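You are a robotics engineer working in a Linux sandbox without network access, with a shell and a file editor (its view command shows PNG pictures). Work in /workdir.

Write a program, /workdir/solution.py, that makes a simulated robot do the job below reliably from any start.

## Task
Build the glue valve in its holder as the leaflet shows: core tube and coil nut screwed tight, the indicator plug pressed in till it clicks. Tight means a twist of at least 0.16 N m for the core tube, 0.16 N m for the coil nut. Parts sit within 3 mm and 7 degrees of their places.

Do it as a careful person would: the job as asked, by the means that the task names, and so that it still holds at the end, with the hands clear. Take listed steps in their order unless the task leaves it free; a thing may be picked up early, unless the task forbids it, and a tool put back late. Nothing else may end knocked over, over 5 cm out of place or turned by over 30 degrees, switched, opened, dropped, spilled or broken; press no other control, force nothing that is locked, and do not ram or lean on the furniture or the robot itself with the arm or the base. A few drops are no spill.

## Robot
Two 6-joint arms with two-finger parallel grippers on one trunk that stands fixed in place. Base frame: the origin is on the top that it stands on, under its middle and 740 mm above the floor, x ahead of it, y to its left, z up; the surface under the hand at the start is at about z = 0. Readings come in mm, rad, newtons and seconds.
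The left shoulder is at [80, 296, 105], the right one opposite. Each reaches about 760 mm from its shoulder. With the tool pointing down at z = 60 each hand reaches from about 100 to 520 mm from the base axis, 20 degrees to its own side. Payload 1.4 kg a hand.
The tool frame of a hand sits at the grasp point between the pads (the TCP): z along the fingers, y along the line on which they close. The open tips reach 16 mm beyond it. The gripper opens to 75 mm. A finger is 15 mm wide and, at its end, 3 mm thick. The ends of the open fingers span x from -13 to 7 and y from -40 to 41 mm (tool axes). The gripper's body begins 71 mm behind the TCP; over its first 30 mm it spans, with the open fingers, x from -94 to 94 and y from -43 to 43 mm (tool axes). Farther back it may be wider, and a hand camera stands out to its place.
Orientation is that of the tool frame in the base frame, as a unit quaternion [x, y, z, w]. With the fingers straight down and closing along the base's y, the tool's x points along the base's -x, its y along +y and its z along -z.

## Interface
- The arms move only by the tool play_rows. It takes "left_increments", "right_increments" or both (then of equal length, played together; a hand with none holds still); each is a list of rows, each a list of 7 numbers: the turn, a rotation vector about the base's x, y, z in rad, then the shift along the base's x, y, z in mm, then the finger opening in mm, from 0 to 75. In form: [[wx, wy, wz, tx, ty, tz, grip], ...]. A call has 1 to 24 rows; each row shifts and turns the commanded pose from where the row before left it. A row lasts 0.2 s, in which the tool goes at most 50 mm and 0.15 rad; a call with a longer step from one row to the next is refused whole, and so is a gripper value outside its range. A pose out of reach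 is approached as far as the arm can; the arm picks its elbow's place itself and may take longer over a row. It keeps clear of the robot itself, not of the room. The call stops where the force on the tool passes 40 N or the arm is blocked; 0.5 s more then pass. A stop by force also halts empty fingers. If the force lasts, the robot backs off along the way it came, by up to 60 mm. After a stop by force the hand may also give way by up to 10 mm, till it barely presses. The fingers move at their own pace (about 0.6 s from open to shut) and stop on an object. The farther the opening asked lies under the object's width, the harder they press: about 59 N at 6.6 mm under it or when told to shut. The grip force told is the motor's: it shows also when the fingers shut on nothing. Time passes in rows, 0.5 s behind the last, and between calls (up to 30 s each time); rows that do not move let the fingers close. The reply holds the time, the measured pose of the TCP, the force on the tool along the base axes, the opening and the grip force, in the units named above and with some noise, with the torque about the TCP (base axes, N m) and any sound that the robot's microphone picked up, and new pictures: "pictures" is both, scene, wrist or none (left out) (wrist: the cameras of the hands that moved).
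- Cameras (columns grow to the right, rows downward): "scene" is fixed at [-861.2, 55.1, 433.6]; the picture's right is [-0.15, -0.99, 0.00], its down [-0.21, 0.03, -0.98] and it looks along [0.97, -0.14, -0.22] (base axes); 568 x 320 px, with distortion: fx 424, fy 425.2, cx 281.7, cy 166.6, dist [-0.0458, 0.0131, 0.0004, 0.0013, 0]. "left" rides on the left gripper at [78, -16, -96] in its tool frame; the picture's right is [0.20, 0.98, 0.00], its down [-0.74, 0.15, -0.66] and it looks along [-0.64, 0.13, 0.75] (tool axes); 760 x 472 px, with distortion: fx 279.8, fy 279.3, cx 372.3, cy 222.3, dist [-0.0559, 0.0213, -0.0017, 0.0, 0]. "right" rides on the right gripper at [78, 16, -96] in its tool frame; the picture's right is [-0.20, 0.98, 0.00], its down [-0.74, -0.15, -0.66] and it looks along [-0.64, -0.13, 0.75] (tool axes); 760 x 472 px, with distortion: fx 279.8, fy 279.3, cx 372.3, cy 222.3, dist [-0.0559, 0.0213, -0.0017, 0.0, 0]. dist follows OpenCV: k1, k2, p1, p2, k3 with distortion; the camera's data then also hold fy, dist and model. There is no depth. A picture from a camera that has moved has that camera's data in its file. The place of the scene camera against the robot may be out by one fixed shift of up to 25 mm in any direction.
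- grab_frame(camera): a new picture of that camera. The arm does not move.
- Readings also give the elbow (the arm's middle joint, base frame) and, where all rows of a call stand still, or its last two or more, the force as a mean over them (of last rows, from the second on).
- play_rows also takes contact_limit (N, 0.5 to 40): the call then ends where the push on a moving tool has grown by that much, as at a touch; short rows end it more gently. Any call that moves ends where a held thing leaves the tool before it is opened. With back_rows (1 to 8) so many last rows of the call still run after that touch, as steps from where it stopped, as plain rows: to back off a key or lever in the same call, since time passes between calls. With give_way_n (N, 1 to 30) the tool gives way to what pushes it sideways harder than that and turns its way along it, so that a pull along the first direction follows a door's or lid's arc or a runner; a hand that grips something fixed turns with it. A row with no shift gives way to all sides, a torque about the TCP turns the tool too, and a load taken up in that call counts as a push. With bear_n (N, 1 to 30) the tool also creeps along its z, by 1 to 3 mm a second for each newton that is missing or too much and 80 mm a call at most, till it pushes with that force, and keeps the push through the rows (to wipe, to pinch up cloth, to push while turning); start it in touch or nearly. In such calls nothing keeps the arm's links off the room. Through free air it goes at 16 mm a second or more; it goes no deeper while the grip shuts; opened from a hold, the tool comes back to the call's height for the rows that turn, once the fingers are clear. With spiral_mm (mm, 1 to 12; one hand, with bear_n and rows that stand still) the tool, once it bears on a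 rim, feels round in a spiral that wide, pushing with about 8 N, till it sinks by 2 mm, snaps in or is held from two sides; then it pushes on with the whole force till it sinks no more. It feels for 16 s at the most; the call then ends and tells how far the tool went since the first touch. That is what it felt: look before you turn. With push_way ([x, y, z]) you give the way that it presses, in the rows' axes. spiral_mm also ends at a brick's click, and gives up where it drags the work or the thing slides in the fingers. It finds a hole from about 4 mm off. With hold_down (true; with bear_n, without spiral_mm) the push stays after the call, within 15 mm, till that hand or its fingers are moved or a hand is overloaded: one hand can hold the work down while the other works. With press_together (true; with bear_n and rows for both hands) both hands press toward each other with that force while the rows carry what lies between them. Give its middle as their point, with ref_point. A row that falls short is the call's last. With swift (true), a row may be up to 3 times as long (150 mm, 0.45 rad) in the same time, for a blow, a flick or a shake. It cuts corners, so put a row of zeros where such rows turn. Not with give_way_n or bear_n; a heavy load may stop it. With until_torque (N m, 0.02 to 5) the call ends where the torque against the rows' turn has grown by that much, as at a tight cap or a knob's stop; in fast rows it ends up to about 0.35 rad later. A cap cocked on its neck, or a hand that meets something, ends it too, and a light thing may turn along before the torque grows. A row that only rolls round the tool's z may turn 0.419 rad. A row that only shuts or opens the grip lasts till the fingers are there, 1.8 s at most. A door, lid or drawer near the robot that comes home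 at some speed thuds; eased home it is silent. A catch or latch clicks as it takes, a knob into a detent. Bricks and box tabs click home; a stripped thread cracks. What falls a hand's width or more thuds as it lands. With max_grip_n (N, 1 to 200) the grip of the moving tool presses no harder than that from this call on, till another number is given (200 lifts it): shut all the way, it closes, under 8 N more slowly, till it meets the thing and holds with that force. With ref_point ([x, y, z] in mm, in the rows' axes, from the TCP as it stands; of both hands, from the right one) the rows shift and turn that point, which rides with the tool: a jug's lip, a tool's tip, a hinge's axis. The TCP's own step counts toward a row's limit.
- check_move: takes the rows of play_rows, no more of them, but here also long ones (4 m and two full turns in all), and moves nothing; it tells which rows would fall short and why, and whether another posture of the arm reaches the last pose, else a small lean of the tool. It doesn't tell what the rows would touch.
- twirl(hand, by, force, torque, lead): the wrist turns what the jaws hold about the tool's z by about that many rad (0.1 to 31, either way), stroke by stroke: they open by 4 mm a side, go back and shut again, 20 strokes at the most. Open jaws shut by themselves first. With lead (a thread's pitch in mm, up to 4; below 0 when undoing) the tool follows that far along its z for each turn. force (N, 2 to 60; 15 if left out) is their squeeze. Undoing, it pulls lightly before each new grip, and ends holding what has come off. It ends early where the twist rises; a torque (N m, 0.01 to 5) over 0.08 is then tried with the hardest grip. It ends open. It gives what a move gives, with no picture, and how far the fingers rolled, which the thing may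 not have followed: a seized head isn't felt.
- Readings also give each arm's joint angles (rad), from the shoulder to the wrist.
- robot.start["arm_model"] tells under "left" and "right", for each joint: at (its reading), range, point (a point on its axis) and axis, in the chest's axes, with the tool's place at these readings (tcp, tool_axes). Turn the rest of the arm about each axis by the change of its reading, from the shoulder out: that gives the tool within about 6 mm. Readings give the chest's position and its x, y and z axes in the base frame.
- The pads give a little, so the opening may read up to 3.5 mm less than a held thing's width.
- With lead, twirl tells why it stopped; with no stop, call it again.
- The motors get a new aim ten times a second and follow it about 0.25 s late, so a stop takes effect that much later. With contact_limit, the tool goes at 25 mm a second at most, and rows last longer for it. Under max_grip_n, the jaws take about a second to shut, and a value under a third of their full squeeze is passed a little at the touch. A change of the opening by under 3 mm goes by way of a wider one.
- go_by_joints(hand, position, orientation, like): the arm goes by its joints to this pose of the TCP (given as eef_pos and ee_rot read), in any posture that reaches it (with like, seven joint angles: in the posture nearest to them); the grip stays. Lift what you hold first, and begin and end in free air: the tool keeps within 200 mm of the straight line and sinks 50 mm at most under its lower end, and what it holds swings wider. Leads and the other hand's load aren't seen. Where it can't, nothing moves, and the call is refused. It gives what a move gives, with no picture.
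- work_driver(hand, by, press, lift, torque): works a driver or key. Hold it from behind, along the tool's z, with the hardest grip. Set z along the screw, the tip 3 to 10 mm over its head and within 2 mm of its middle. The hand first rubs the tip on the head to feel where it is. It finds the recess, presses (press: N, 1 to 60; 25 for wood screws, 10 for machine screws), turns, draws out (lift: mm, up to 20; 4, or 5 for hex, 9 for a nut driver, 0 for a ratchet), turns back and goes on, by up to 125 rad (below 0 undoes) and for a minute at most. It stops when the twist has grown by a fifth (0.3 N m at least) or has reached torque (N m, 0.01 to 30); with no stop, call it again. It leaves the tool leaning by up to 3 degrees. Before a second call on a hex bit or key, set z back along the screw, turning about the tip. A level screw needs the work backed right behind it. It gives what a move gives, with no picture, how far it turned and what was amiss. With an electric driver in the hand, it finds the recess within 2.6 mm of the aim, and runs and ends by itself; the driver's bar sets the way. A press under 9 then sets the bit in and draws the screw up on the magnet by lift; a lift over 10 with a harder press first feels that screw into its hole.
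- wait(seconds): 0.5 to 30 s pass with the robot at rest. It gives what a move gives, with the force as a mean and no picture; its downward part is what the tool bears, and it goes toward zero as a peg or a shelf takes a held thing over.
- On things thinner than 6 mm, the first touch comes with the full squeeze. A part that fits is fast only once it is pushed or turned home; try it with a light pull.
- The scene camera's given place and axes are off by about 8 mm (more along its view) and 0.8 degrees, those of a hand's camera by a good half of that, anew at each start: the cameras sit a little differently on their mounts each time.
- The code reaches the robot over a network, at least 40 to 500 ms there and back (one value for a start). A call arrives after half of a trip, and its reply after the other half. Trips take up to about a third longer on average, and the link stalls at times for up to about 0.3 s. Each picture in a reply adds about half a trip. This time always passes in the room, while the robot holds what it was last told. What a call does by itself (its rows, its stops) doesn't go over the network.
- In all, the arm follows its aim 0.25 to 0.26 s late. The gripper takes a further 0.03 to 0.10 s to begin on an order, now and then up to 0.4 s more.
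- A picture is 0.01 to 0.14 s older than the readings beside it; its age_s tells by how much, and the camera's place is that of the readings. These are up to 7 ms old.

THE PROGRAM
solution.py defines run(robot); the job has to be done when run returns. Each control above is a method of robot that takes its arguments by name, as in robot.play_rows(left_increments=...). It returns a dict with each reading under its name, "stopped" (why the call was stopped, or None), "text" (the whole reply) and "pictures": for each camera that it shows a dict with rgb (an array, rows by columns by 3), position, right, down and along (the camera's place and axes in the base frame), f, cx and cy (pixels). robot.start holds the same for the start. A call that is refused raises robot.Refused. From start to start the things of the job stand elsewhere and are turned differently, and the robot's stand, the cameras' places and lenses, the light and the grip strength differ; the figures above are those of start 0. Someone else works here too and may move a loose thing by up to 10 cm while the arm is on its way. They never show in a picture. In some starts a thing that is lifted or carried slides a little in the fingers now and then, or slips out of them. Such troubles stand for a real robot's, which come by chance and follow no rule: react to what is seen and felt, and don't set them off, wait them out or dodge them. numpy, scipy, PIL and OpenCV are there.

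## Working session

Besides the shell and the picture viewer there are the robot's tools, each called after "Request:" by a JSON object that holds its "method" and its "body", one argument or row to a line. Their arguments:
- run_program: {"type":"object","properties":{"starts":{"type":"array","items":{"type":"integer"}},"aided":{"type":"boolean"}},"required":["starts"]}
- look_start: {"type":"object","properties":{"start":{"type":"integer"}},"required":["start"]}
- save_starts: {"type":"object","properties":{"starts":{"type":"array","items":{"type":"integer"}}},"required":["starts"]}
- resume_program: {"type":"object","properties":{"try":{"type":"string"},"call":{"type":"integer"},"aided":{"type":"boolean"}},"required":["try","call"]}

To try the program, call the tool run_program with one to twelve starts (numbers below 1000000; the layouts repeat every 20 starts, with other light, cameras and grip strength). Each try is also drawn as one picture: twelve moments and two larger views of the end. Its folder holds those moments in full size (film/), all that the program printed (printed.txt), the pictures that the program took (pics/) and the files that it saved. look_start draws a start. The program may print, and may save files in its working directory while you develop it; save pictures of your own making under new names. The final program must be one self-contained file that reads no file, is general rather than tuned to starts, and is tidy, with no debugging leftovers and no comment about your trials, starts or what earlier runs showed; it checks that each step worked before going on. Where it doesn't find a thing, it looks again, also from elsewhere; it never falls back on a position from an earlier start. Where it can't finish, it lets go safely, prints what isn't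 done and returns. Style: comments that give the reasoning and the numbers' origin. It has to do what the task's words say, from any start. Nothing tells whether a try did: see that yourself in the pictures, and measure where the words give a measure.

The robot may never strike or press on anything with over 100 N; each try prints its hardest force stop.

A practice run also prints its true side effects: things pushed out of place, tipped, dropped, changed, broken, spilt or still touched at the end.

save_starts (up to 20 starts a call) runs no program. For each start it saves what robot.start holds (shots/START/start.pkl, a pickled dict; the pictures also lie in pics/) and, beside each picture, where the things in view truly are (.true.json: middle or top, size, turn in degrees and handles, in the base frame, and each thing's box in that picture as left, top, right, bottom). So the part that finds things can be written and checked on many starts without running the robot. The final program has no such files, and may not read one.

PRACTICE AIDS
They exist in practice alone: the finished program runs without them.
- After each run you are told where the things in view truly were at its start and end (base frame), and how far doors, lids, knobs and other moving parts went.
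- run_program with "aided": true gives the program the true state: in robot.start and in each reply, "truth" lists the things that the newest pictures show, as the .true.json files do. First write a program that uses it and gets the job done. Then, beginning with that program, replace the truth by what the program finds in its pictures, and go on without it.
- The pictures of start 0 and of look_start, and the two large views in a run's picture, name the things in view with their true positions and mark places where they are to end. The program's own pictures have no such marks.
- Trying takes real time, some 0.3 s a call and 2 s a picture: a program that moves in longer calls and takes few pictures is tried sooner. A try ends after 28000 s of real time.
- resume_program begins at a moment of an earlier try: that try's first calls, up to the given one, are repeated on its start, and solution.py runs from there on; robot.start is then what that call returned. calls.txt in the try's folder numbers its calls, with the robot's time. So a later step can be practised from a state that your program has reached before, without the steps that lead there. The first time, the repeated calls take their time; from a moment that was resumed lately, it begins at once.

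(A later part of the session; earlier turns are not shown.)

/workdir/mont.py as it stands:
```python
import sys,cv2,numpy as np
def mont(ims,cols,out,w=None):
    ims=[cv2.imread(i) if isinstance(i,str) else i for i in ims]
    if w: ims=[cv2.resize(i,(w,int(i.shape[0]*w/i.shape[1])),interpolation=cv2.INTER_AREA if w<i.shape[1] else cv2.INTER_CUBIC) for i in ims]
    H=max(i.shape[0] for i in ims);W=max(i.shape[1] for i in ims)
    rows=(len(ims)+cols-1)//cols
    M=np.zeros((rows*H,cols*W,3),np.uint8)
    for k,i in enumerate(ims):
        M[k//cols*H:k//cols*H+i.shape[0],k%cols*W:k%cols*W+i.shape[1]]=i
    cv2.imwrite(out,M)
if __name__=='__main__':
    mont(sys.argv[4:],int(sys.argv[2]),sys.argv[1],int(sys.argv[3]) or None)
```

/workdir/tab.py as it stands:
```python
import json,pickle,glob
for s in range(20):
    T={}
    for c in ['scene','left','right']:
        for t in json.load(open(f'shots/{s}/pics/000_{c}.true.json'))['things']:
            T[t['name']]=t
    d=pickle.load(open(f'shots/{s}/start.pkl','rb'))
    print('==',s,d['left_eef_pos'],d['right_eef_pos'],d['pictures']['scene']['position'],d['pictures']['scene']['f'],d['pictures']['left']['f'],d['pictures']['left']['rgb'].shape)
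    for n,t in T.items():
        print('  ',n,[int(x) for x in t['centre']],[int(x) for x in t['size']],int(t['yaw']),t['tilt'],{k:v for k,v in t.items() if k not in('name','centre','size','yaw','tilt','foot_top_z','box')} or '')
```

Request:
{"method": "run_program", "body": {
  "starts": [1],
  "aided": true
}}

```text
start 1: the program ran to its end; ended at 40 s after 18 calls; force stops 1, the hardest at 40 N; side effects: gv body is still touched; gv rack is still touched; picture: runs/003_start1/film.png
truly, at the start (base frame, mm): valve body middle [300.0, -29.0, 18.0], turned -7.0 degrees; brass nozzle middle [322.0, -193.0, 17.0], turned -150.0 degrees; armature needle middle [388.0, 204.0, 6.0], turned -157.0 degrees; return spring middle [444.0, -7.0, 33.0], turned -88.0 degrees; round coil middle [396.0, -423.0, 18.0], turned -64.0 degrees; core tube middle [267.0, 41.0, 33.0], turned 31.0 degrees; coil nut middle [270.0, -185.0, 8.0], turned -136.0 degrees; indicator plug middle [446.0, -51.0, 39.0], turned -88.0 degrees; leaflet middle [613.0, -111.0, 133.0], turned -93.0 degrees; shim carton middle [680.0, 250.0, 26.0], turned -90.0 degrees; valve parts block middle [443.0, 15.0, 15.0], turned -88.0 degrees
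truly, at the end (base frame, mm): valve body middle [290.0, -12.0, 18.0], turned -3.0 degrees; brass nozzle middle [322.0, -193.0, 17.0], turned -150.0 degrees; armature needle middle [388.0, 204.0, 6.0], turned -157.0 degrees; return spring middle [425.0, 25.0, 33.0], turned -99.0 degrees; round coil middle [396.0, -423.0, 18.0], turned -64.0 degrees; core tube middle [267.0, 41.0, 33.0], turned 31.0 degrees; coil nut middle [270.0, -185.0, 8.0], turned -136.0 degrees; indicator plug middle [407.0, 10.0, 41.0], turned -19.0 degrees; valve parts block middle [424.0, 48.0, 15.0], turned -89.0 degrees; leaflet middle [617.0, -118.0, 133.0], turned -93.0 degrees; shim carton middle [680.0, 250.0, 26.0], turned -90.0 degrees
 -313.2, 355.1]
right joints allow a turn about the tool's z of: [1.92, -2.269]
chest position: [-0.1, -0.2, 105.1]
chest axes: [[1.0, 0.0, 0.0], [0.0, 1.0, 0.0], [0.0, 0.0, 1.0]]
dict_keys(['stopped', 'text', 'time_s', 'left_eef_pos', 'left_ee_rot', 'left_force', 'left_mean force', 'left_moment', 'left_opening', 'left_grasp_force', 'left_joint angles', 'left_elbow', 'right_eef_pos', 'right_ee_rot', 'right_force', 'right_mean force', 'right_moment', 'right_opening', 'right_grasp_force', 'right_joint angles', 'right_elbow', "right joints allow a turn about the tool's z of", 'chest position', 'chest axes', 'truth', 'pictures'])
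right cmd [ 400. -111.  230.] err [   6.5   -4.  -102.1] [-0.54  1.07  0.89] F [-1.9, -1.3, -0.8] None t 6.2
right cmd [562.  30. 235.] err [ 13.5  -2.1 -90.7] [ 0.84 -0.67  0.64] F [-5.4, -4.8, -2.7] None t 9.2
right cmd [557. -70. 235.] err [  11.7   -1.8 -111.2] [-1.1   1.69 -0.89] F [2.9, 3.1, 1.7] None t 11.4
right cmd [ 552. -170.  235.] err [  13.2   -2.  -107.8] [-0.64  1.59 -1.06] F [3.3, 1.1, 0.3] None t 13.6
right cmd [ 547.6 -260.   235. ] err [  15.4    0.5 -104.4] [-0.08  0.97 -0.92] F [3.6, -0.3, 1.2] None t 15.8
right cmd [ 495. -100.  235.] err [ 1.260e+01 -1.000e-01 -1.008e+02] [0.37 0.05 2.2 ] F [-2.4, -1.0, -1.7] None t 18.0
right cmd [527.  30. 165.] err [ 11.2  -1.5 -93. ] [ 0.69 -0.41  0.95] F [-3.4, -2.8, -1.6] None t 20.5
right cmd [522. -70. 165.] err [  13.2    1.5 -104.5] [-0.48  0.71 -0.6 ] F [2.7, 2.5, 1.5] None t 22.7
right cmd [ 517. -170.  165.] err [  13.    -2.2 -105.5] [-0.54  1.33 -1.01] F [3.4, 1.4, -0.3] None t 24.9
right cmd [ 512.6 -260.   165. ] err [  13.     0.2 -105.1] [-0.02  1.33 -0.77] F [3.3, 0.4, 0.0] None t 27.1
right cmd [ 460. -100.  165.] err [ 13.2  -0.1 -93.9] [ 0.88 -0.67  2.18] F [-3.0, -1.7, 0.1] None t 29.4
right cmd [487.  30. 100.] err [ 19.8  -1.3 -78. ] [ 1.25 -2.62  0.58] F [-2.2, -4.2, 1.9] None t 31.6
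right cmd [482. -70. 100.] err [ 21.8  59.1 -81.1] [ 2.21 -2.72  0.14] F [-3.4, -3.1, 0.0] stopped in row 4 (right hand): the force on the tool passed its limit at 40 N (the readings are from after the stop); the commanded pose is now the measured one t 33.4
right cmd [ 477. -170.  100.] err [ 24.8  69.3 -84.5] [ 1.87 -2.57 -0.77] F [0.3, 1.8, 1.1] None t 35.6
right cmd [ 472.6 -260.   100. ] err [ 30.8 114.4 -73.5] [11.93 -5.22  0.24] F [2.8, 17.0, -2.7] None t 37.8
right cmd [ 420. -100.  100.] err [ 33.   65.9 -65.3] [ 3.81 -5.74  0.26] F [-0.9, -2.1, 2.4] None t 40.1
```

```bash
cd /workdir && ls runs/003_start1 runs/003_start1/pics; head -c 5000 runs/003_start1/printed.txt; cat runs/003_start1/calls.txt | head -5
```

```text
runs/003_start1:
calls.txt
film
film.png
log.pkl
pics
printed.txt
solution.py

runs/003_start1/pics:
000_left.json
000_left.png
000_right.json
000_right.png
000_scene.json
000_scene.png
002_right.json
002_right.png
003_right.json
003_right.png
005_right.json
005_right.png
006_right.json
006_right.png
008_right.json
008_right.png
009_right.json
009_right.png
012_right.json
012_right.png
013_right.json
013_right.png
014_right.json
014_right.png
016_right.json
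016_right.png
018_right.json
018_right.png
020_right.json
020_right.png
021_right.json
021_right.png
022_right.json
022_right.png
/workdir/runs/003_start1 ['.link', 'solution.py', 'printed.txt', 'pics'] 3.13.15 (main, Aug  5 2026, 12:25:43) [GCC 15.3.0] ['Refused', 'start']
[{'name': 'valve body', 'centre': [300.0, -29.0, 18.0], 'size': [50.0, 36.0, 36.0], 'yaw': -7.0, 'tilt': 0, 'foot_top_z': [0.0, 36.0]}, {'name': 'brass nozzle', 'centre': [322.0, -193.0, 17.0], 'size': [13.0, 13.0, 34.0], 'yaw': -150.0, 'tilt': 0, 'foot_top_z': [0.0, 34.0]}, {'name': 'armature needle', 'centre': [388.0, 204.0, 6.0], 'size': [13.0, 13.0, 48.0], 'yaw': -157.0, 'tilt': 90, 'foot_top_z': [0.0, 13.0]}, {'name': 'return spring', 'centre': [444.0, -7.0, 33.0], 'size': [12.0, 12.0, 18.0], 'yaw': -88.0, 'tilt': 0, 'foot_top_z': [24.0, 42.0]}, {'name': 'round coil', 'centre': [396.0, -423.0, 18.0], 'size': [63.0, 36.0, 36.0], 'yaw': -64.0, 'tilt': 0, 'foot_top_z': [0.0, 36.0]}, {'name': 'core tube', 'centre': [267.0, 41.0, 33.0], 'size': [30.0, 30.0, 65.0], 'yaw': 31.0, 'tilt': 0, 'foot_top_z': [0.0, 65.0]}, {'name': 'coil nut', 'centre': [270.0, -185.0, 8.0], 'size': [26.0, 26.0, 16.0], 'yaw': -136.0, 'tilt': 0, 'foot_top_z': [0.0, 16.0]}, {'name': 'indicator plug', 'centre': [446.0, -51.0, 39.0], 'size': [22.0, 18.0, 35.0], 'yaw': -88.0, 'tilt': 0, 'foot_top_z': [21.0, 56.0]}, {'name': 'leaflet', 'centre': [613.0, -111.0, 133.0], 'size': [420.0, 193.0, 265.0], 'yaw': -93.0, 'tilt': 0, 'foot_top_z': [0.0, 265.0]}, {'name': 'shim carton', 'centre': [680.0, 250.0, 26.0], 'size': [95.0, 62.0, 52.0], 'yaw': -90.0, 'tilt': 0, 'foot_top_z': [0.0, 52.0]}, {'name': 'valve parts block', 'centre': [443.0, 15.0, 15.0], 'size': [180.0, 52.0, 30.0], 'yaw': -88.0, 'tilt': 0, 'foot_top_z': [0.0, 30.0]}]
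right cmd [ 380. -294.  250.] err [ 1.520e+01  1.000e-01 -1.019e+02] [ 0.12 -0.    0.11] F [-1.4, -0.4, -0.5] None t 1.1
right cmd [ 380. -250.  250.] err [ 13.3  -1.3 -98.4] [-0.19  0.97  0.67] F [2.2, 0.5, 1.8] None t 3.7
time_s: 3.7
left_eef_pos: [397.7, 293.9, 117.3]
left_ee_rot: [-0.002, 1.0, -0.005, -0.002]
left_force: [0.2, 1.0, 0.0]
left_mean force: [0.32, 0.0, -0.21]
left_moment: [0.01, 0.0, -0.02]
left_opening: 75.0
left_grasp_force: 0.0
left_joint angles: [0.01, 0.433, 0.0, 1.328, 1.384, 1.56, 0.014]
left_elbow: [191.2, 299.1, 344.8]
right_eef_pos: [393.3, -251.3, 151.6]
right_ee_rot: [-0.006, 0.91, 0.001, 0.415]
right_force: [2.2, 0.5, 1.8]
right_mean force: [1.71, -0.38, 1.22]
right_moment: [0.0, 0.09, 0.07]
right_opening: 75.0
right_grasp_force: 0.0
right_joint angles: [0.199, -0.332, 0.0, 2.189, 0.438, 1.712, 0.122]
right_elbow: [-3.8, -313.2, 355.1]
right joints allow a turn about the tool's z of: [1.92, -2.269]
chest position: [-0.1, -0.2, 105.1]
chest axes: [[1.0, 0.0, 0.0], [0.0, 1.0, 0.0], [0.0, 0.0, 1.0]]
dict_keys(['stopped', 'text', 'time_s', 'left_eef_pos', 'left_ee_rot', 'left_force', 'left_mean force', 'left_moment', 'left_opening', 'left_grasp_force', 'left_joint angles', 'left_elbow', 'right_eef_pos', 'right_ee_rot', 'right_force', 'right_mean force', 'right_moment', 'right_opening', 'right_grasp_force', 'right_joint angles', 'right_elbow', "right joints allow a turn about the tool's z of", 'chest position', 'chest axes', 'truth', 'pictures'])
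right cmd [ 400. -111.  230.] err [   6.5   -4.  -102.1] [-0.54  1.07  0.89] F [-1.9, -1.3, -0.8] None t 6.2
right cmd [562.  30. 235.] err [ 13.5  -2.1 -90.7] [ 0.84 -0.67  0.64] F [-5.4, -4.8, -2.7] None t 9.2
right cmd [557. -70. 235.] err [  11.7   -1.8 -111.2] [-1.1   1.69 -0.89] F [2.9, 3.1, 1.7] None t 11.4
right cmd [ 552. -170.  235.] err [  13.2   -2.  -107.8] [-0.64  1.59 -1.06] F [3.3, 1.1, 0.3] None t 13.6
right cmd [ 547.6 -260.   235. ] err [  15.4    0.5 -104.4] [-0.08  0.97 -0.92] F [3.6, -0.3, 1.2] None t 15.8
right cmd [ 495. -100.  235.] err [ 1.260e+01 -1.000e-01 -1.008e+02] [0.37 0.05 2.2 ] F [-2.4, -1.0, -1.7] None t 18.0
right cmd [527.  30. 165.] err [ 11.2  -1.5 -93. ] [ 0.69 -0.41  0.95] F [-3.4, -2.8, -1.6] None t 20.5
right cmd [522. -70. 165.] err [  13.2    1.5 -104.5] [-0.48  0.71 -0.6 ] F [2.7, 2.5, 1.5] None t 22.7
right cmd [ 517. -170.  165.] err [  13.    -2.2 -105.5] [-0.54  1.33 -1.01] F [3.4, 1.4, -0.3] None t 24.9
right cmd [ 512.6 -260.   165. ] err [  13.     0.2 -105.1] [-0.02  1.33 -0.77] F [3.3, 0.4, 0.0] None t 27.1
right cmd [ 460. -100.  165.] err [ 13.2  -0.1 -93.9] [ 0.88 -0.67  2.18] F [-3.0, -1.7, 0.1] None t 29.4
right cmd [487.  30. 100.] err [ 19.8  -1.3 -78. ] [ 1.25 -2.62  0.58] F [-2.2, -4.2, 1.9] None t 31.6
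right cmd [482. -70. 100.] err [ 21.8  59.1 -81.1] [ 2.21 -2.72  0.14] F [-3.4, -3.1, 0.0] stopped in row 4 (right hand): the force on the tool passed its limit at 40 N (the readings are from after the stop); the commanded pose is now the measured one t 33.4
right cmd [ 477. -170.  100.] err [ 24.8  69.3 -84.5] [ 1.87 -2.57 -0.77] F [0.3, 1.8, 1.1] None t 35.6
right cmd [ 472.6 -260.   100. ] err [ 30.8 114.4 -73.5] [11.93 -5.22  0.24] F [2.8, 17.0, -2.7] None t 37.8
right cmd [ 420. -100.  100.] err [ 33.   65.9 -65.3] [ 3.81 -5.74  0.26] F [1 1.1 s play_rows
2 3.7 s play_rows
3 6.2 s play_rows
4 9.2 s play_rows
5 11.4 s play_rows
```

View /workdir/runs/003_start1/film.png

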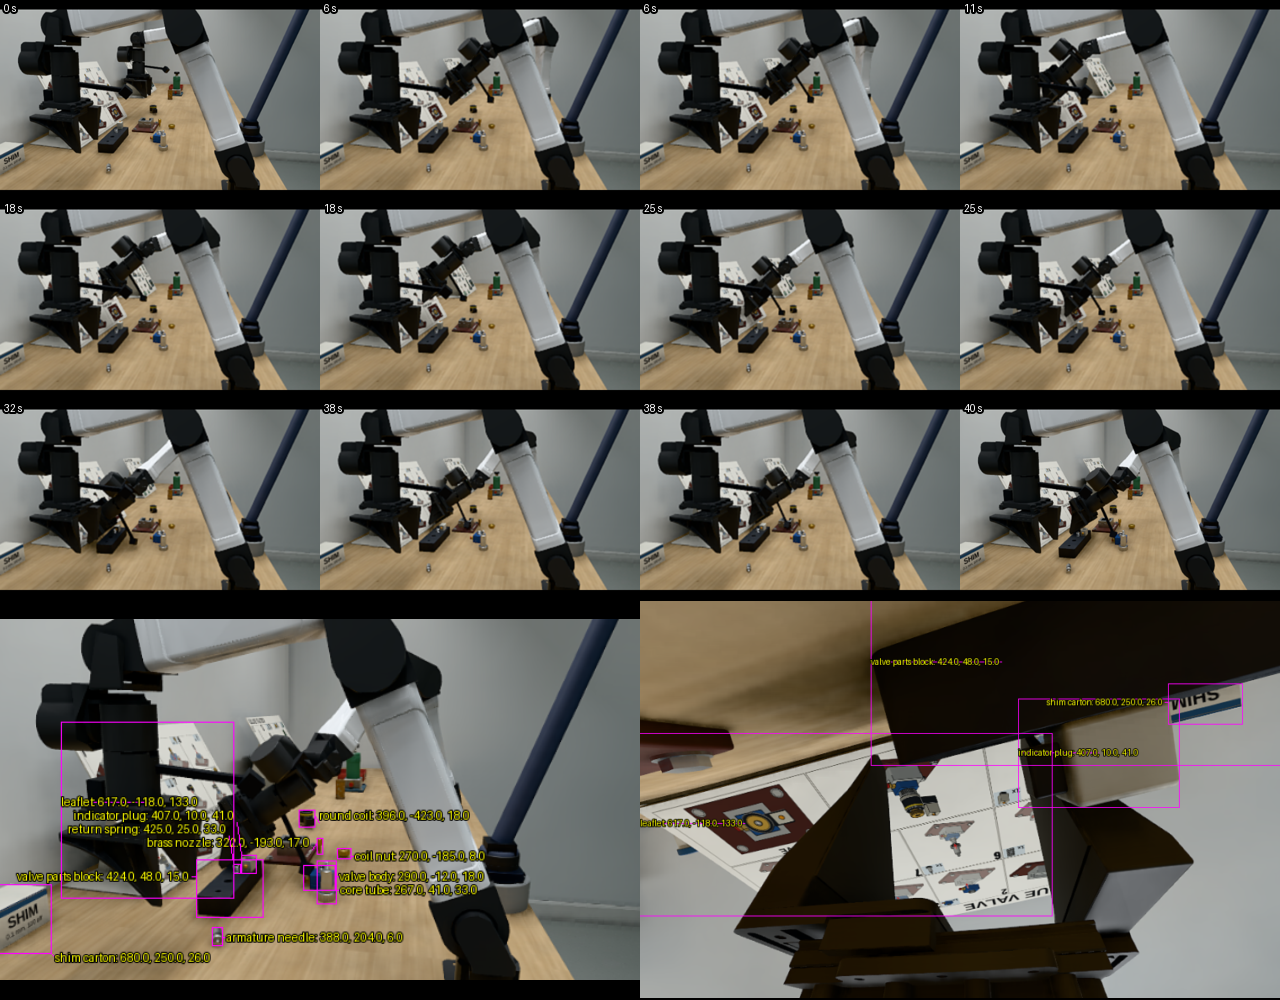

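```bash
cd /workdir && python3 -c "
import cv2
from mont import mont
import glob
f=sorted(glob.glob('runs/003_start1/pics/0*_right.png'))
mont([cv2.rotate(cv2.imread(i),cv2.ROTATE_180) for i in f[2:8]],2,'v/a.png')
"
```

```text
(no output)
```

View /workdir/v/a.png

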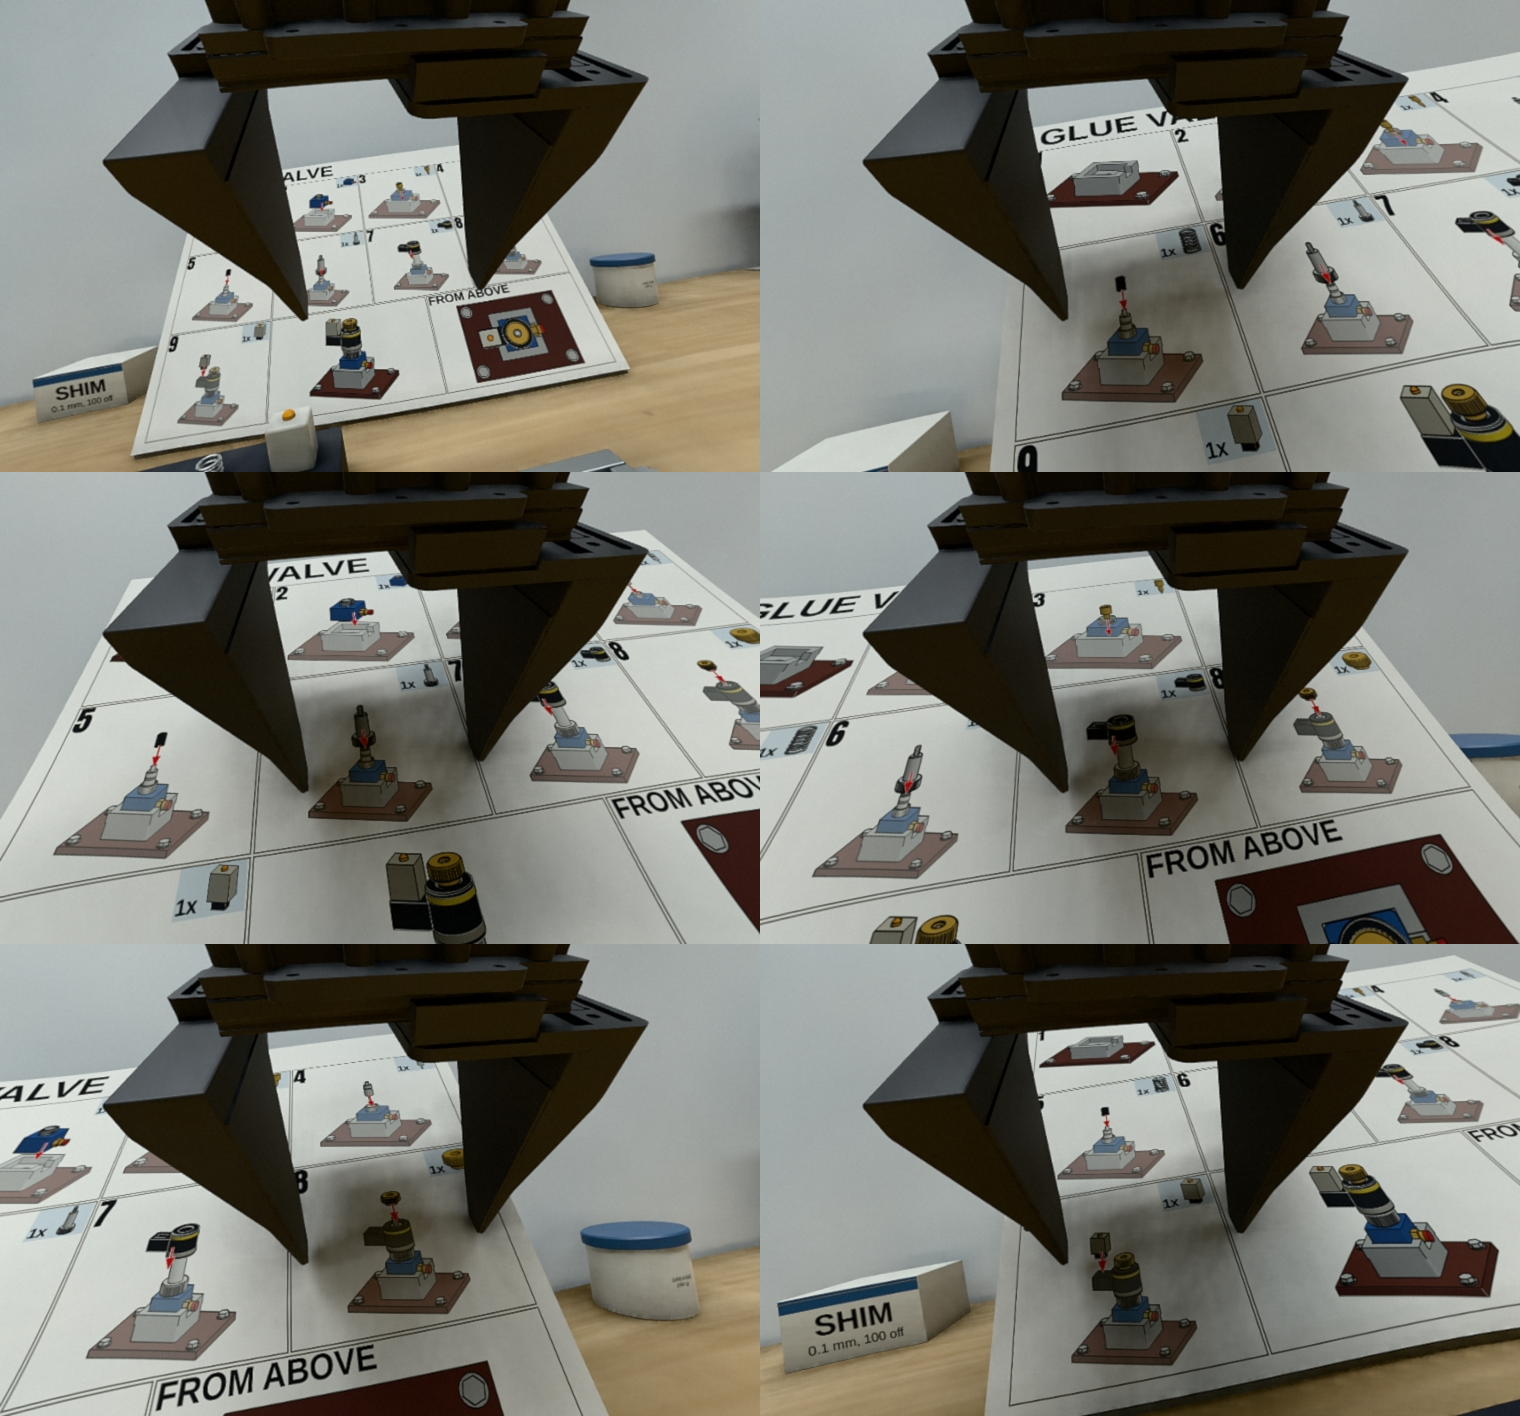

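```bash
cd /workdir && python3 -c "
import cv2
from mont import mont
import glob
f=sorted(glob.glob('runs/003_start1/pics/0*_right.png'))
mont([cv2.rotate(cv2.imread(i),cv2.ROTATE_180) for i in f[8:12]],2,'v/a.png')
"
cat > dev/kin.py <<'E'
import numpy as np
from scipy.spatial.transform import Rotation as Rot
def rotv(v):
    v=np.asarray(v,float); a=np.linalg.norm(v)
    if a<1e-12: return np.eye(3)
    k=v/a; K=np.array([[0,-k[2],k[1]],[k[2],0,-k[0]],[-k[1],k[0],0]])
    return np.eye(3)+np.sin(a)*K+(1-np.cos(a))*K@K
def logr(R): return Rot.from_matrix(R).as_rotvec()
J=[0,1,3,4,5,6]
class Arm:
    def __init__(s,m,chest):
        s.at=np.array(m['at'])[J]; s.rng=np.array(m['range'])[J]
        s.pt=np.array(m['point'])[J]+chest; s.ax=np.array(m['axis'])[J]; s.ax/=np.linalg.norm(s.ax,axis=1)[:,None]
        s.p0=np.array(m['tcp'])+chest; s.R0=Rot.from_matrix(np.array(m['tool_axes']).T).as_matrix()
    def fk(s,q,jac=False):
        R=np.eye(3); t=np.zeros(3); A=[];P=[]
        for i in range(6):
            A.append(R@s.ax[i]); P.append(R@s.pt[i]+t)
            Ri=rotv(s.ax[i]*(q[i]-s.at[i])); t=t+R@(s.pt[i]-Ri@s.pt[i]); R=R@Ri
        p=R@s.p0+t; Rt=R@s.R0
        if not jac: return p,Rt
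        A=np.array(A);P=np.array(P)
        return p,Rt,np.vstack([np.cross(A,p-P).T,A.T]),P,A
    def ik(s,p,R,q=None):
        q=s.at.copy() if q is None else np.array(q,float)
        for _ in range(40):
            pc,Rc,Jm,_,_=s.fk(q,True)
            e=np.r_[p-pc,200*logr(R@Rc.T)]; Jm[3:]*=200
            if np.abs(e).max()<.02: return q
            d=np.linalg.solve(Jm.T@Jm+25*np.eye(6),Jm.T@e)
            q+=d*min(1,.4/np.abs(d).max())
        return None
    def margin(s,q): return -9 if q is None else min((q-s.rng[:,0]).min(),(s.rng[:,1]-q).min())
E
cat > t1.py <<'E'
import sys; sys.path.insert(0,'dev')
from kin import *; import pickle
d=pickle.load(open('shots/1/start.pkl','rb'))
a=Arm(d['arm_model']['right'],np.array(d['chest position']))
for r in pickle.load(open('runs/003_start1/log.pkl','rb'))[:6]:
    p,R=a.fk(np.array(r['right_joint angles'])[J]); print((p-r['right_eef_pos']).round(1),np.degrees(logr(R@Rot.from_quat(r['right_ee_rot']).as_matrix().T)).round(2))
DOWN=np.diag([-1.,1,-1])
for pitch in(0,10,20,30,45):
 for roll in ([0,45,90,115] if pitch==0 else [0]):
  out=[]
  for r in range(100,620,40):
    R=rotv([0,-np.radians(pitch),0])@rotv([0,0,np.radians(roll)])@DOWN
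    zs=[z for z in range(0,400,10) if a.margin(a.ik(np.array([60+r,-300,z]),R))>0.0]
    out.append(f'{r}:{zs[0]}-{zs[-1]}' if zs else f'{r}:--')
  print(pitch,roll,' '.join(out))
E
python3 t1.py
```

```text
[-0.1 -0.1  0.2] [0.11 0.02 0.05]
[-0.2  0.  -0.1] [-0.06  0.07  0.07]
[-0.1 -0.6 -0.1] [0.03 0.07 0.09]
[ 0.3 -0.7 -0.3] [-0.09  0.03 -0.06]
[-0.1  0.3  0.8] [ 0.04 -0.03  0.02]
[-0.  -0.5  0.7] [-0.02  0.03 -0.01]
0 0 100:0-140 140:0-160 180:0-170 220:0-180 260:0-170 300:0-160 340:0-150 380:0-120 420:0-90 460:0-30 500:-- 540:-- 580:--
0 45 100:0-140 140:0-160 180:0-170 220:0-170 260:0-170 300:0-170 340:0-150 380:0-130 420:0-100 460:0-50 500:-- 540:-- 580:--
0 90 100:0-120 140:0-150 180:0-160 220:0-170 260:0-180 300:0-170 340:0-160 380:0-150 420:0-120 460:0-90 500:0-30 540:-- 580:--
0 115 100:0-110 140:0-140 180:0-160 220:0-170 260:0-170 300:0-170 340:0-170 380:0-160 420:0-140 460:0-110 500:0-60 540:-- 580:--
10 0 100:0-160 140:0-190 180:0-200 220:0-210 260:0-210 300:0-210 340:0-200 380:0-180 420:0-150 460:0-110 500:0-40 540:-- 580:--
20 0 100:0-190 140:0-220 180:0-240 220:0-250 260:0-260 300:0-250 340:0-250 380:0-230 420:0-210 460:0-180 500:0-130 540:0-50 580:--
30 0 100:0-220 140:0-260 180:0-280 220:0-290 260:0-300 300:0-300 340:0-300 380:0-290 420:0-270 460:0-240 500:0-200 540:0-140 580:0-70
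45 0 100:70-290 140:0-320 180:0-350 220:0-360 260:0-370 300:0-370 340:0-370 380:0-360 420:0-340 460:0-320 500:0-290 540:0-250 580:0-200
```

View /workdir/v/a.png

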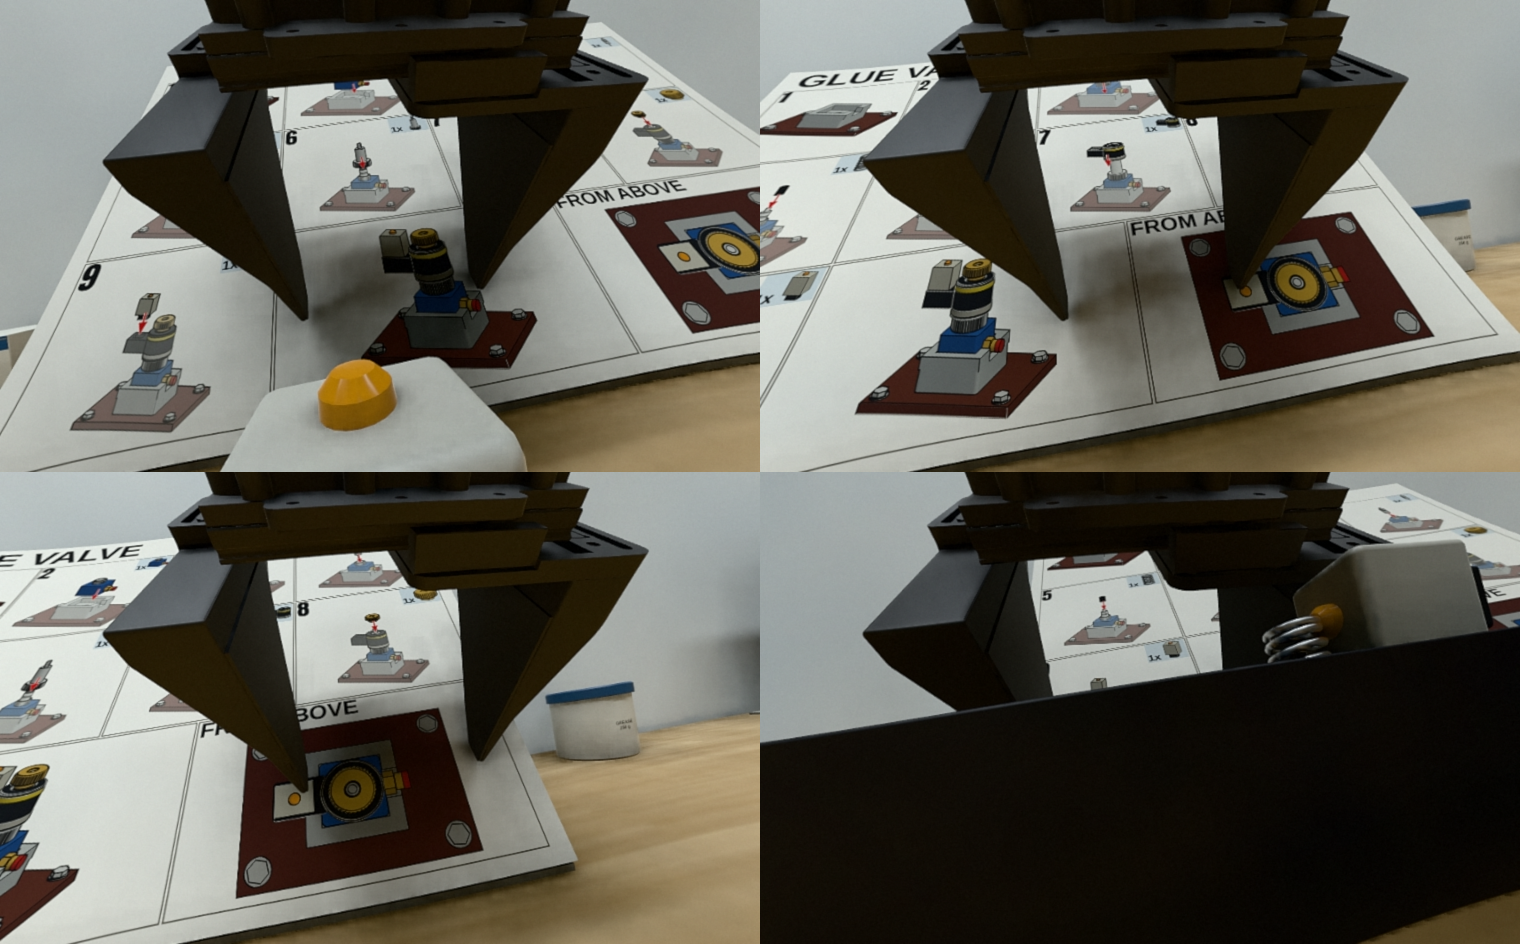

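```bash
cd /workdir
cat > dev/base1.py <<'E'
import cv2, pickle, os, time, sys
DOWN=np.diag([-1.,1,-1])
def Rz(a): return rotv([0,0,np.radians(a)])
def Ry(a): return rotv([0,np.radians(a),0])
def Rx(a): return rotv([np.radians(a),0,0])
np.set_printoptions(suppress=True,precision=2,linewidth=160)
SH={'left':np.array([60.,300]),'right':np.array([60.,-300])}
class X:
    def __init__(s,robot):
        s.r=robot; s.last=robot.start; s.cmd={}; s.grip={}; s.log=[dict(start=True,rep=robot.start)]; s.arm={}; s.t0=time.time()
        for h in('left','right'):
            s.cmd[h]=s.pose(h); s.grip[h]=75.
            s.arm[h]=Arm(robot.start['arm_model'][h],np.array(robot.start['chest position']))
    def pose(s,h):
        return np.array(s.last[h+'_eef_pos'],float),Rot.from_quat(s.last[h+'_ee_rot']).as_matrix()
    def q(s,h): return np.array(s.last[h+'_joint angles'])[J]
    def ok(s,h,p,R,m=.04): return s.arm[h].margin(s.arm[h].ik(np.array(p,float),R))>m
    def play(s,h,way,pictures=None,hold=0,tag=None,quiet=False,**kw):
        p0,R0=s.cmd[h]; rows=[]
        for p,R in way:
            rows.append([*logr(R@R0.T),*(p-p0),s.grip[h]]); p0,R0=p,R
        rows+=[[0]*6+[s.grip[h]]]*hold
        rows=[[float(x) for x in r] for r in rows]
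        while rows:
            a={h+'_increments':rows[:24]}; rows=rows[24:]
            if pictures and not rows: a['pictures']=pictures
            s.last=s.r.play_rows(**a,**kw)
            if s.last['stopped']: break
        s.cmd[h]=(p0,R0)
        pm,Rm=s.pose(h)
        if not quiet or s.last['stopped']: print(tag,h,'cmd',p0.round(1),'err',(pm-p0).round(1),np.degrees(logr(Rm@R0.T)).round(2),'F',s.last[h+'_force'],s.last['stopped'],'t',s.last['time_s'],round(time.time()-s.t0))
        s.log.append(dict(h=h,cmd=s.cmd[h],tag=tag,rep=s.last))
        if s.last['stopped']: s.cmd[h]=(pm,Rm)
        return s.last
    def line(s,a,b,step=30,astep=.14):
        w=logr(b[1]@a[1].T); d=b[0]-a[0]
        n=int(max(1,np.ceil(np.linalg.norm(d)/step),np.ceil(np.linalg.norm(w)/astep)))
        return [(a[0]+d*k/n,rotv(w*k/n)@a[1]) for k in range(1,n+1)]
    def go(s,h,p,R=None,grip=None,step=30,**kw):
        if R is None: R=s.cmd[h][1]
        if grip is not None: s.grip[h]=grip
        way=s.line(s.cmd[h],(np.array(p,float),R),step)
        if not all(s.ok(h,*w,0.005) for w in way): print('UNREACHABLE',p); return None
        return s.play(h,way,**kw)
    def jgo(s,h,p,R,zs=105,**kw):
        "up, over by joints, down"
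        A=s.arm[h]; p=np.array(p,float); p0,R0=s.cmd[h]
        if not s.ok(h,p,R): print('UNREACHABLE',kw.get('tag'),p); return None
        a=(np.r_[p0[:2],max(p0[2],zs)],R0); b=(np.r_[p[:2],max(p[2],zs)],R)
        if not(s.ok(h,*a,.005) and s.ok(h,*b,.005)): print('UNREACHABLE up',kw.get('tag'),p); return None
        qa,qb=A.ik(*a),A.ik(*b)
        n=2
        while True:
            mid=[A.fk(qa+(qb-qa)*k/n) for k in range(1,n+1)]
            w=[a]+mid
            if all(np.linalg.norm(u[0]-v[0])<35 and np.linalg.norm(logr(u[1]@v[1].T))<.14 for u,v in zip(w,w[1:])): break
            n+=1
        return s.play(h,s.line((p0,R0),a)+mid+s.line(b,(p,R)),**kw)
    def save(s,name='log.pkl'):
        pickle.dump(s.log,open(name,'wb'))
def azim(h,p): d=np.array(p[:2])-SH[h]; return np.degrees(np.arctan2(d[1],d[0]))
def view(h,target,roll,pitch,dist,up=18):
    "pose which has the target dist from the camera, up degrees above the optical axis"
    R=Rz(azim(h,target)+roll)@Ry(-pitch)@DOWN
    cam=np.array([78,16 if h=='right' else -16,-96.]); a=np.radians(40-up)
    d=np.array([-np.sin(a),-cam[1]/125,np.cos(a)]); d/=np.linalg.norm(d)
    return np.array(target)-R@(cam+d*dist),R
E
cat dev/kin.py dev/base1.py > solution.py; cat >> solution.py <<'E'
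def run(robot):
    x=X(robot)
    h='right'; H=[385,-150,20]
    k=0
    for roll,pitch,dist,up in [(0,0,230,18),(0,0,160,22),(0,-15,190,22),(45,0,190,22),(90,0,190,22),(-45,0,190,22),(-90,0,190,22),(0,20,200,18),(0,35,160,30),(-50,25,180,25),(50,25,180,25),(0,20,300,18)]:
        x.jgo(h,*view(h,H,roll,pitch,dist,up),pictures='wrist',hold=2,tag='holder')
    T={t['name']:t['centre'] for t in robot.start['truth']}
    for n in['round coil','brass nozzle','coil nut']:
        for roll,pitch,dist,up in [(0,-15,150,22),(0,20,130,36),(-70,10,130,36)]:
            p,R=view(h,T[n],roll,pitch,dist,up); p[2]=max(p[2],65)
            x.jgo(h,p,R,pictures='wrist',hold=2,tag=n)
    x.jgo(h,[250,-400,130],DOWN)
    h='left'
    for n in['armature needle','return spring','valve body','core tube']:
        for roll,pitch,dist,up in [(0,-10,160,22),(0,20,130,36),(-60,10,130,36)]:
            p,R=view(h,T[n],roll,pitch,dist,up); p[2]=max(p[2],95 if n!='armature needle' else 45)
            x.jgo(h,p,R,pictures='wrist',hold=2,tag=n)
    x.save()
E
```

```text
(no output)
```

Request:
{"method": "run_program", "body": {
  "starts": [1],
  "aided": true
}}

```text
start 1: the program ran to its end; ended at 89 s after 25 calls; force stops 0; side effects: none; picture: runs/004_start1/film.png
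truly, at the start (base frame, mm): valve body middle [300.0, -29.0, 18.0], turned -7.0 degrees; brass nozzle middle [322.0, -193.0, 17.0], turned -150.0 degrees; armature needle middle [388.0, 204.0, 6.0], turned -157.0 degrees; return spring middle [444.0, -7.0, 33.0], turned -88.0 degrees; round coil middle [396.0, -423.0, 18.0], turned -64.0 degrees; core tube middle [267.0, 41.0, 33.0], turned 31.0 degrees; coil nut middle [270.0, -185.0, 8.0], turned -136.0 degrees; indicator plug middle [446.0, -51.0, 39.0], turned -88.0 degrees; leaflet middle [613.0, -111.0, 133.0], turned -93.0 degrees; shim carton middle [680.0, 250.0, 26.0], turned -90.0 degrees; valve parts block middle [443.0, 15.0, 15.0], turned -88.0 degrees
truly, at the end (base frame, mm): valve body middle [300.0, -29.0, 18.0], turned -7.0 degrees; brass nozzle middle [322.0, -193.0, 17.0], turned -150.0 degrees; armature needle middle [324.0, 276.0, 6.0], turned 24.0 degrees; return spring middle [444.0, -7.0, 33.0], turned -88.0 degrees; round coil middle [396.0, -423.0, 18.0], turned -64.0 degrees; core tube middle [267.0, 41.0, 33.0], turned 31.0 degrees; coil nut middle [270.0, -185.0, 8.0], turned -136.0 degrees; indicator plug middle [446.0, -51.0, 39.0], turned -88.0 degrees; valve parts block middle [443.0, 15.0, 15.0], turned -88.0 degrees; leaflet middle [613.0, -111.0, 133.0], turned -93.0 degrees; clogged element middle [365.0, -810.0, 32.0], turned -90.0 degrees; grease tub middle [680.0, -500.0, 37.0], turned -90.0 degrees
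 -0.76] F [2.7, 1.1, 1.3] None t 23.6 23
holder right cmd [ 389.3 -143.3   98.3] err [-1.4  2.8 -2.5] [0.06 1.45 0.17] F [2.0, 1.4, 1.2] None t 25.8 25
holder right cmd [ 384.8 -142.3  102.7] err [-2.5 -1.8  0.3] [0.78 0.25 0.67] F [-2.2, -1.8, -1.8] None t 28.9 28
holder right cmd [ 377.5 -151.6  102.7] err [ 1.   0.5 -2.2] [-1.1   0.66 -0.23] F [2.6, 0.7, 0.2] None t 33.4 32
holder right cmd [ 291.3 -168.9  177.6] err [4.6 4.5 0.6] [ 0.93 -0.59  0.72] F [2.1, 0.5, 1.4] None t 36.6 35
UNREACHABLE round coil [ 437.15 -434.82   65.  ]
round coil right cmd [ 446.6 -441.    72.3] err [ 0.9 -1.2  8.8] [-0.64 -0.5  -0.69] F [0.4, 0.3, 1.3] None t 41.0 38
round coil right cmd [ 396.4 -485.3   65. ] err [2.7 2.5 9.5] [ 0.1  -0.89  1.08] F [0.2, 0.1, 1.0] None t 45.0 41
UNREACHABLE up brass nozzle [ 360.39 -174.03   65.  ]
brass nozzle right cmd [ 371.5 -172.2   71.3] err [ 1.9 -1.9  2.3] [-0.41  0.36 -1.1 ] F [1.5, 0.7, 1.7] None t 50.3 46
brass nozzle right cmd [ 364.2 -238.8   65. ] err [-0.3  2.9  6.9] [ 0.64 -0.4   1.15] F [1.0, 0.0, 1.8] None t 54.3 49
coil nut right cmd [ 306.  -161.8   65. ] err [ 1.3 -2.8  6.8] [-0.16 -0.95 -0.64] F [0.2, 0.2, 0.3] None t 58.8 52
coil nut right cmd [ 316.8 -158.8   65. ] err [ 0.5 -0.5  4.9] [ 0.09 -0.05 -0.48] F [0.0, 0.3, 1.8] None t 62.0 55
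coil nut right cmd [ 317.1 -225.7   65. ] err [1.2 3.5 5.4] [ 0.7  -0.41  1.07] F [0.6, 0.1, 1.1] None t 66.0 58
None right cmd [ 250. -400.  130.] err [-2.2 -1.7 -6.7] [-0.23  1.83 -1.26] F [0.6, 0.2, -1.9] None t 68.8 60
UNREACHABLE armature needle [423.31 189.17  55.07]
armature needle left cmd [439.4 188.4  60.3] err [0.2 0.4 2.8] [-0.51  0.43  0.34] F [2.7, 0.5, 1.1] None t 71.4 63
armature needle left cmd [402.2 143.4  50.1] err [2.7 3.3 8.2] [ 0.29 -0.81  0.9 ] F [0.7, -0.6, 1.2] None t 75.2 66
UNREACHABLE return spring [471.03 -34.13  95.  ]
UNREACHABLE return spring [485.61 -40.92  95.  ]
UNREACHABLE return spring [434.14 -68.51  95.  ]
UNREACHABLE valve body [318.94 -62.29  95.  ]
valve body left cmd [331.2 -72.7  95. ] err [-0.8  0.6  9.5] [-0.92 -0.4  -0.63] F [-0.2, -1.5, 0.9] None t 78.8 68
valve body left cmd [274.3 -85.7  95. ] err [ 3.6  2.  10.2] [-0.79 -0.88  0.89] F [1.0, 0.6, 1.3] None t 82.3 71
UNREACHABLE core tube [287.39   8.58  95.  ]
core tube left cmd [300.1  -1.2  95. ] err [-1.8 -2.4 -3.3] [ 0.62  0.84 -1.03] F [1.4, -2.5, 0.9] None t 85.7 73
core tube left cmd [243.8 -16.8  95. ] err [3.4 0.8 8.8] [-0.71 -0.84  1.01] F [-0.4, -0.1, 0.5] None t 89.1 76
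```

```bash
cd /workdir && cat > ld.py <<'E'
import sys; sys.path.insert(0,'dev')
from kin import *; import pickle,cv2,glob
from mont import mont
np.set_printoptions(suppress=True,precision=2,linewidth=160)
def load(n):
    f=glob.glob(f'runs/{n:03d}_*/log.pkl')[0]; return pickle.load(open(f,'rb'))
def pics(L): return [(e,e['rep']['pictures'][e['h']]) for e in L[1:] if e['rep'].get('pictures')]
def bgr(p): return np.ascontiguousarray(p['rgb'][:,:,::-1])
E
python3 -c "
from ld import *
P=pics(load(4))
mont([cv2.rotate(bgr(p)[:260,130:630],cv2.ROTATE_180) for e,p in P if e['tag']=='holder'],3,'v/a.png')
mont([cv2.resize(cv2.rotate(bgr(p)[:200,240:520],cv2.ROTATE_180),None,fx=1.4,fy=1.4,interpolation=cv2.INTER_CUBIC) for e,p in P if e['tag']!='holder'],4,'v/b.png')
"; head -8 runs/004_start1/printed.txt
```

```text
holder right cmd [ 372.7 -141.1  135.5] err [-2.1  2.6  2.1] [ 1.04 -0.48  0.66] F [-3.4, -1.5, -2.6] None t 2.5 3
holder right cmd [ 409.5 -133.9   74.9] err [-1.8  4.9  9.6] [ 0.91 -0.39 -0.18] F [0.5, 0.4, 1.0] None t 4.9 6
UNREACHABLE holder [ 418.49 -125.6    95.29]
holder right cmd [ 384.2 -128.6  103.2] err [-0.6  1.  -5.7] [-0.42  1.8  -0.81] F [3.2, 1.6, 0.9] None t 8.1 10
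holder right cmd [ 369.3 -135.5  103.2] err [-0.5  0.2 -4.2] [-0.37  1.33 -0.95] F [3.2, 2.0, 1.6] None t 11.1 14
holder right cmd [ 406.4 -149.2  103.2] err [-2.   2.6  3.7] [ 0.6  -0.57  1.11] F [-3.0, 0.1, -0.4] None t 16.3 17
holder right cmd [ 400.7 -164.5  103.2] err [-1.4  3.5 -4.5] [-0.06  1.4   1.31] F [4.2, 1.5, 1.2] None t 19.3 20
holder right cmd [ 356.9 -152.6  103.9] err [ 0.2  0.4 -2.1] [ 0.31  1.24 -0.76] F [2.7, 1.1, 1.3] None t 23.6 23
```

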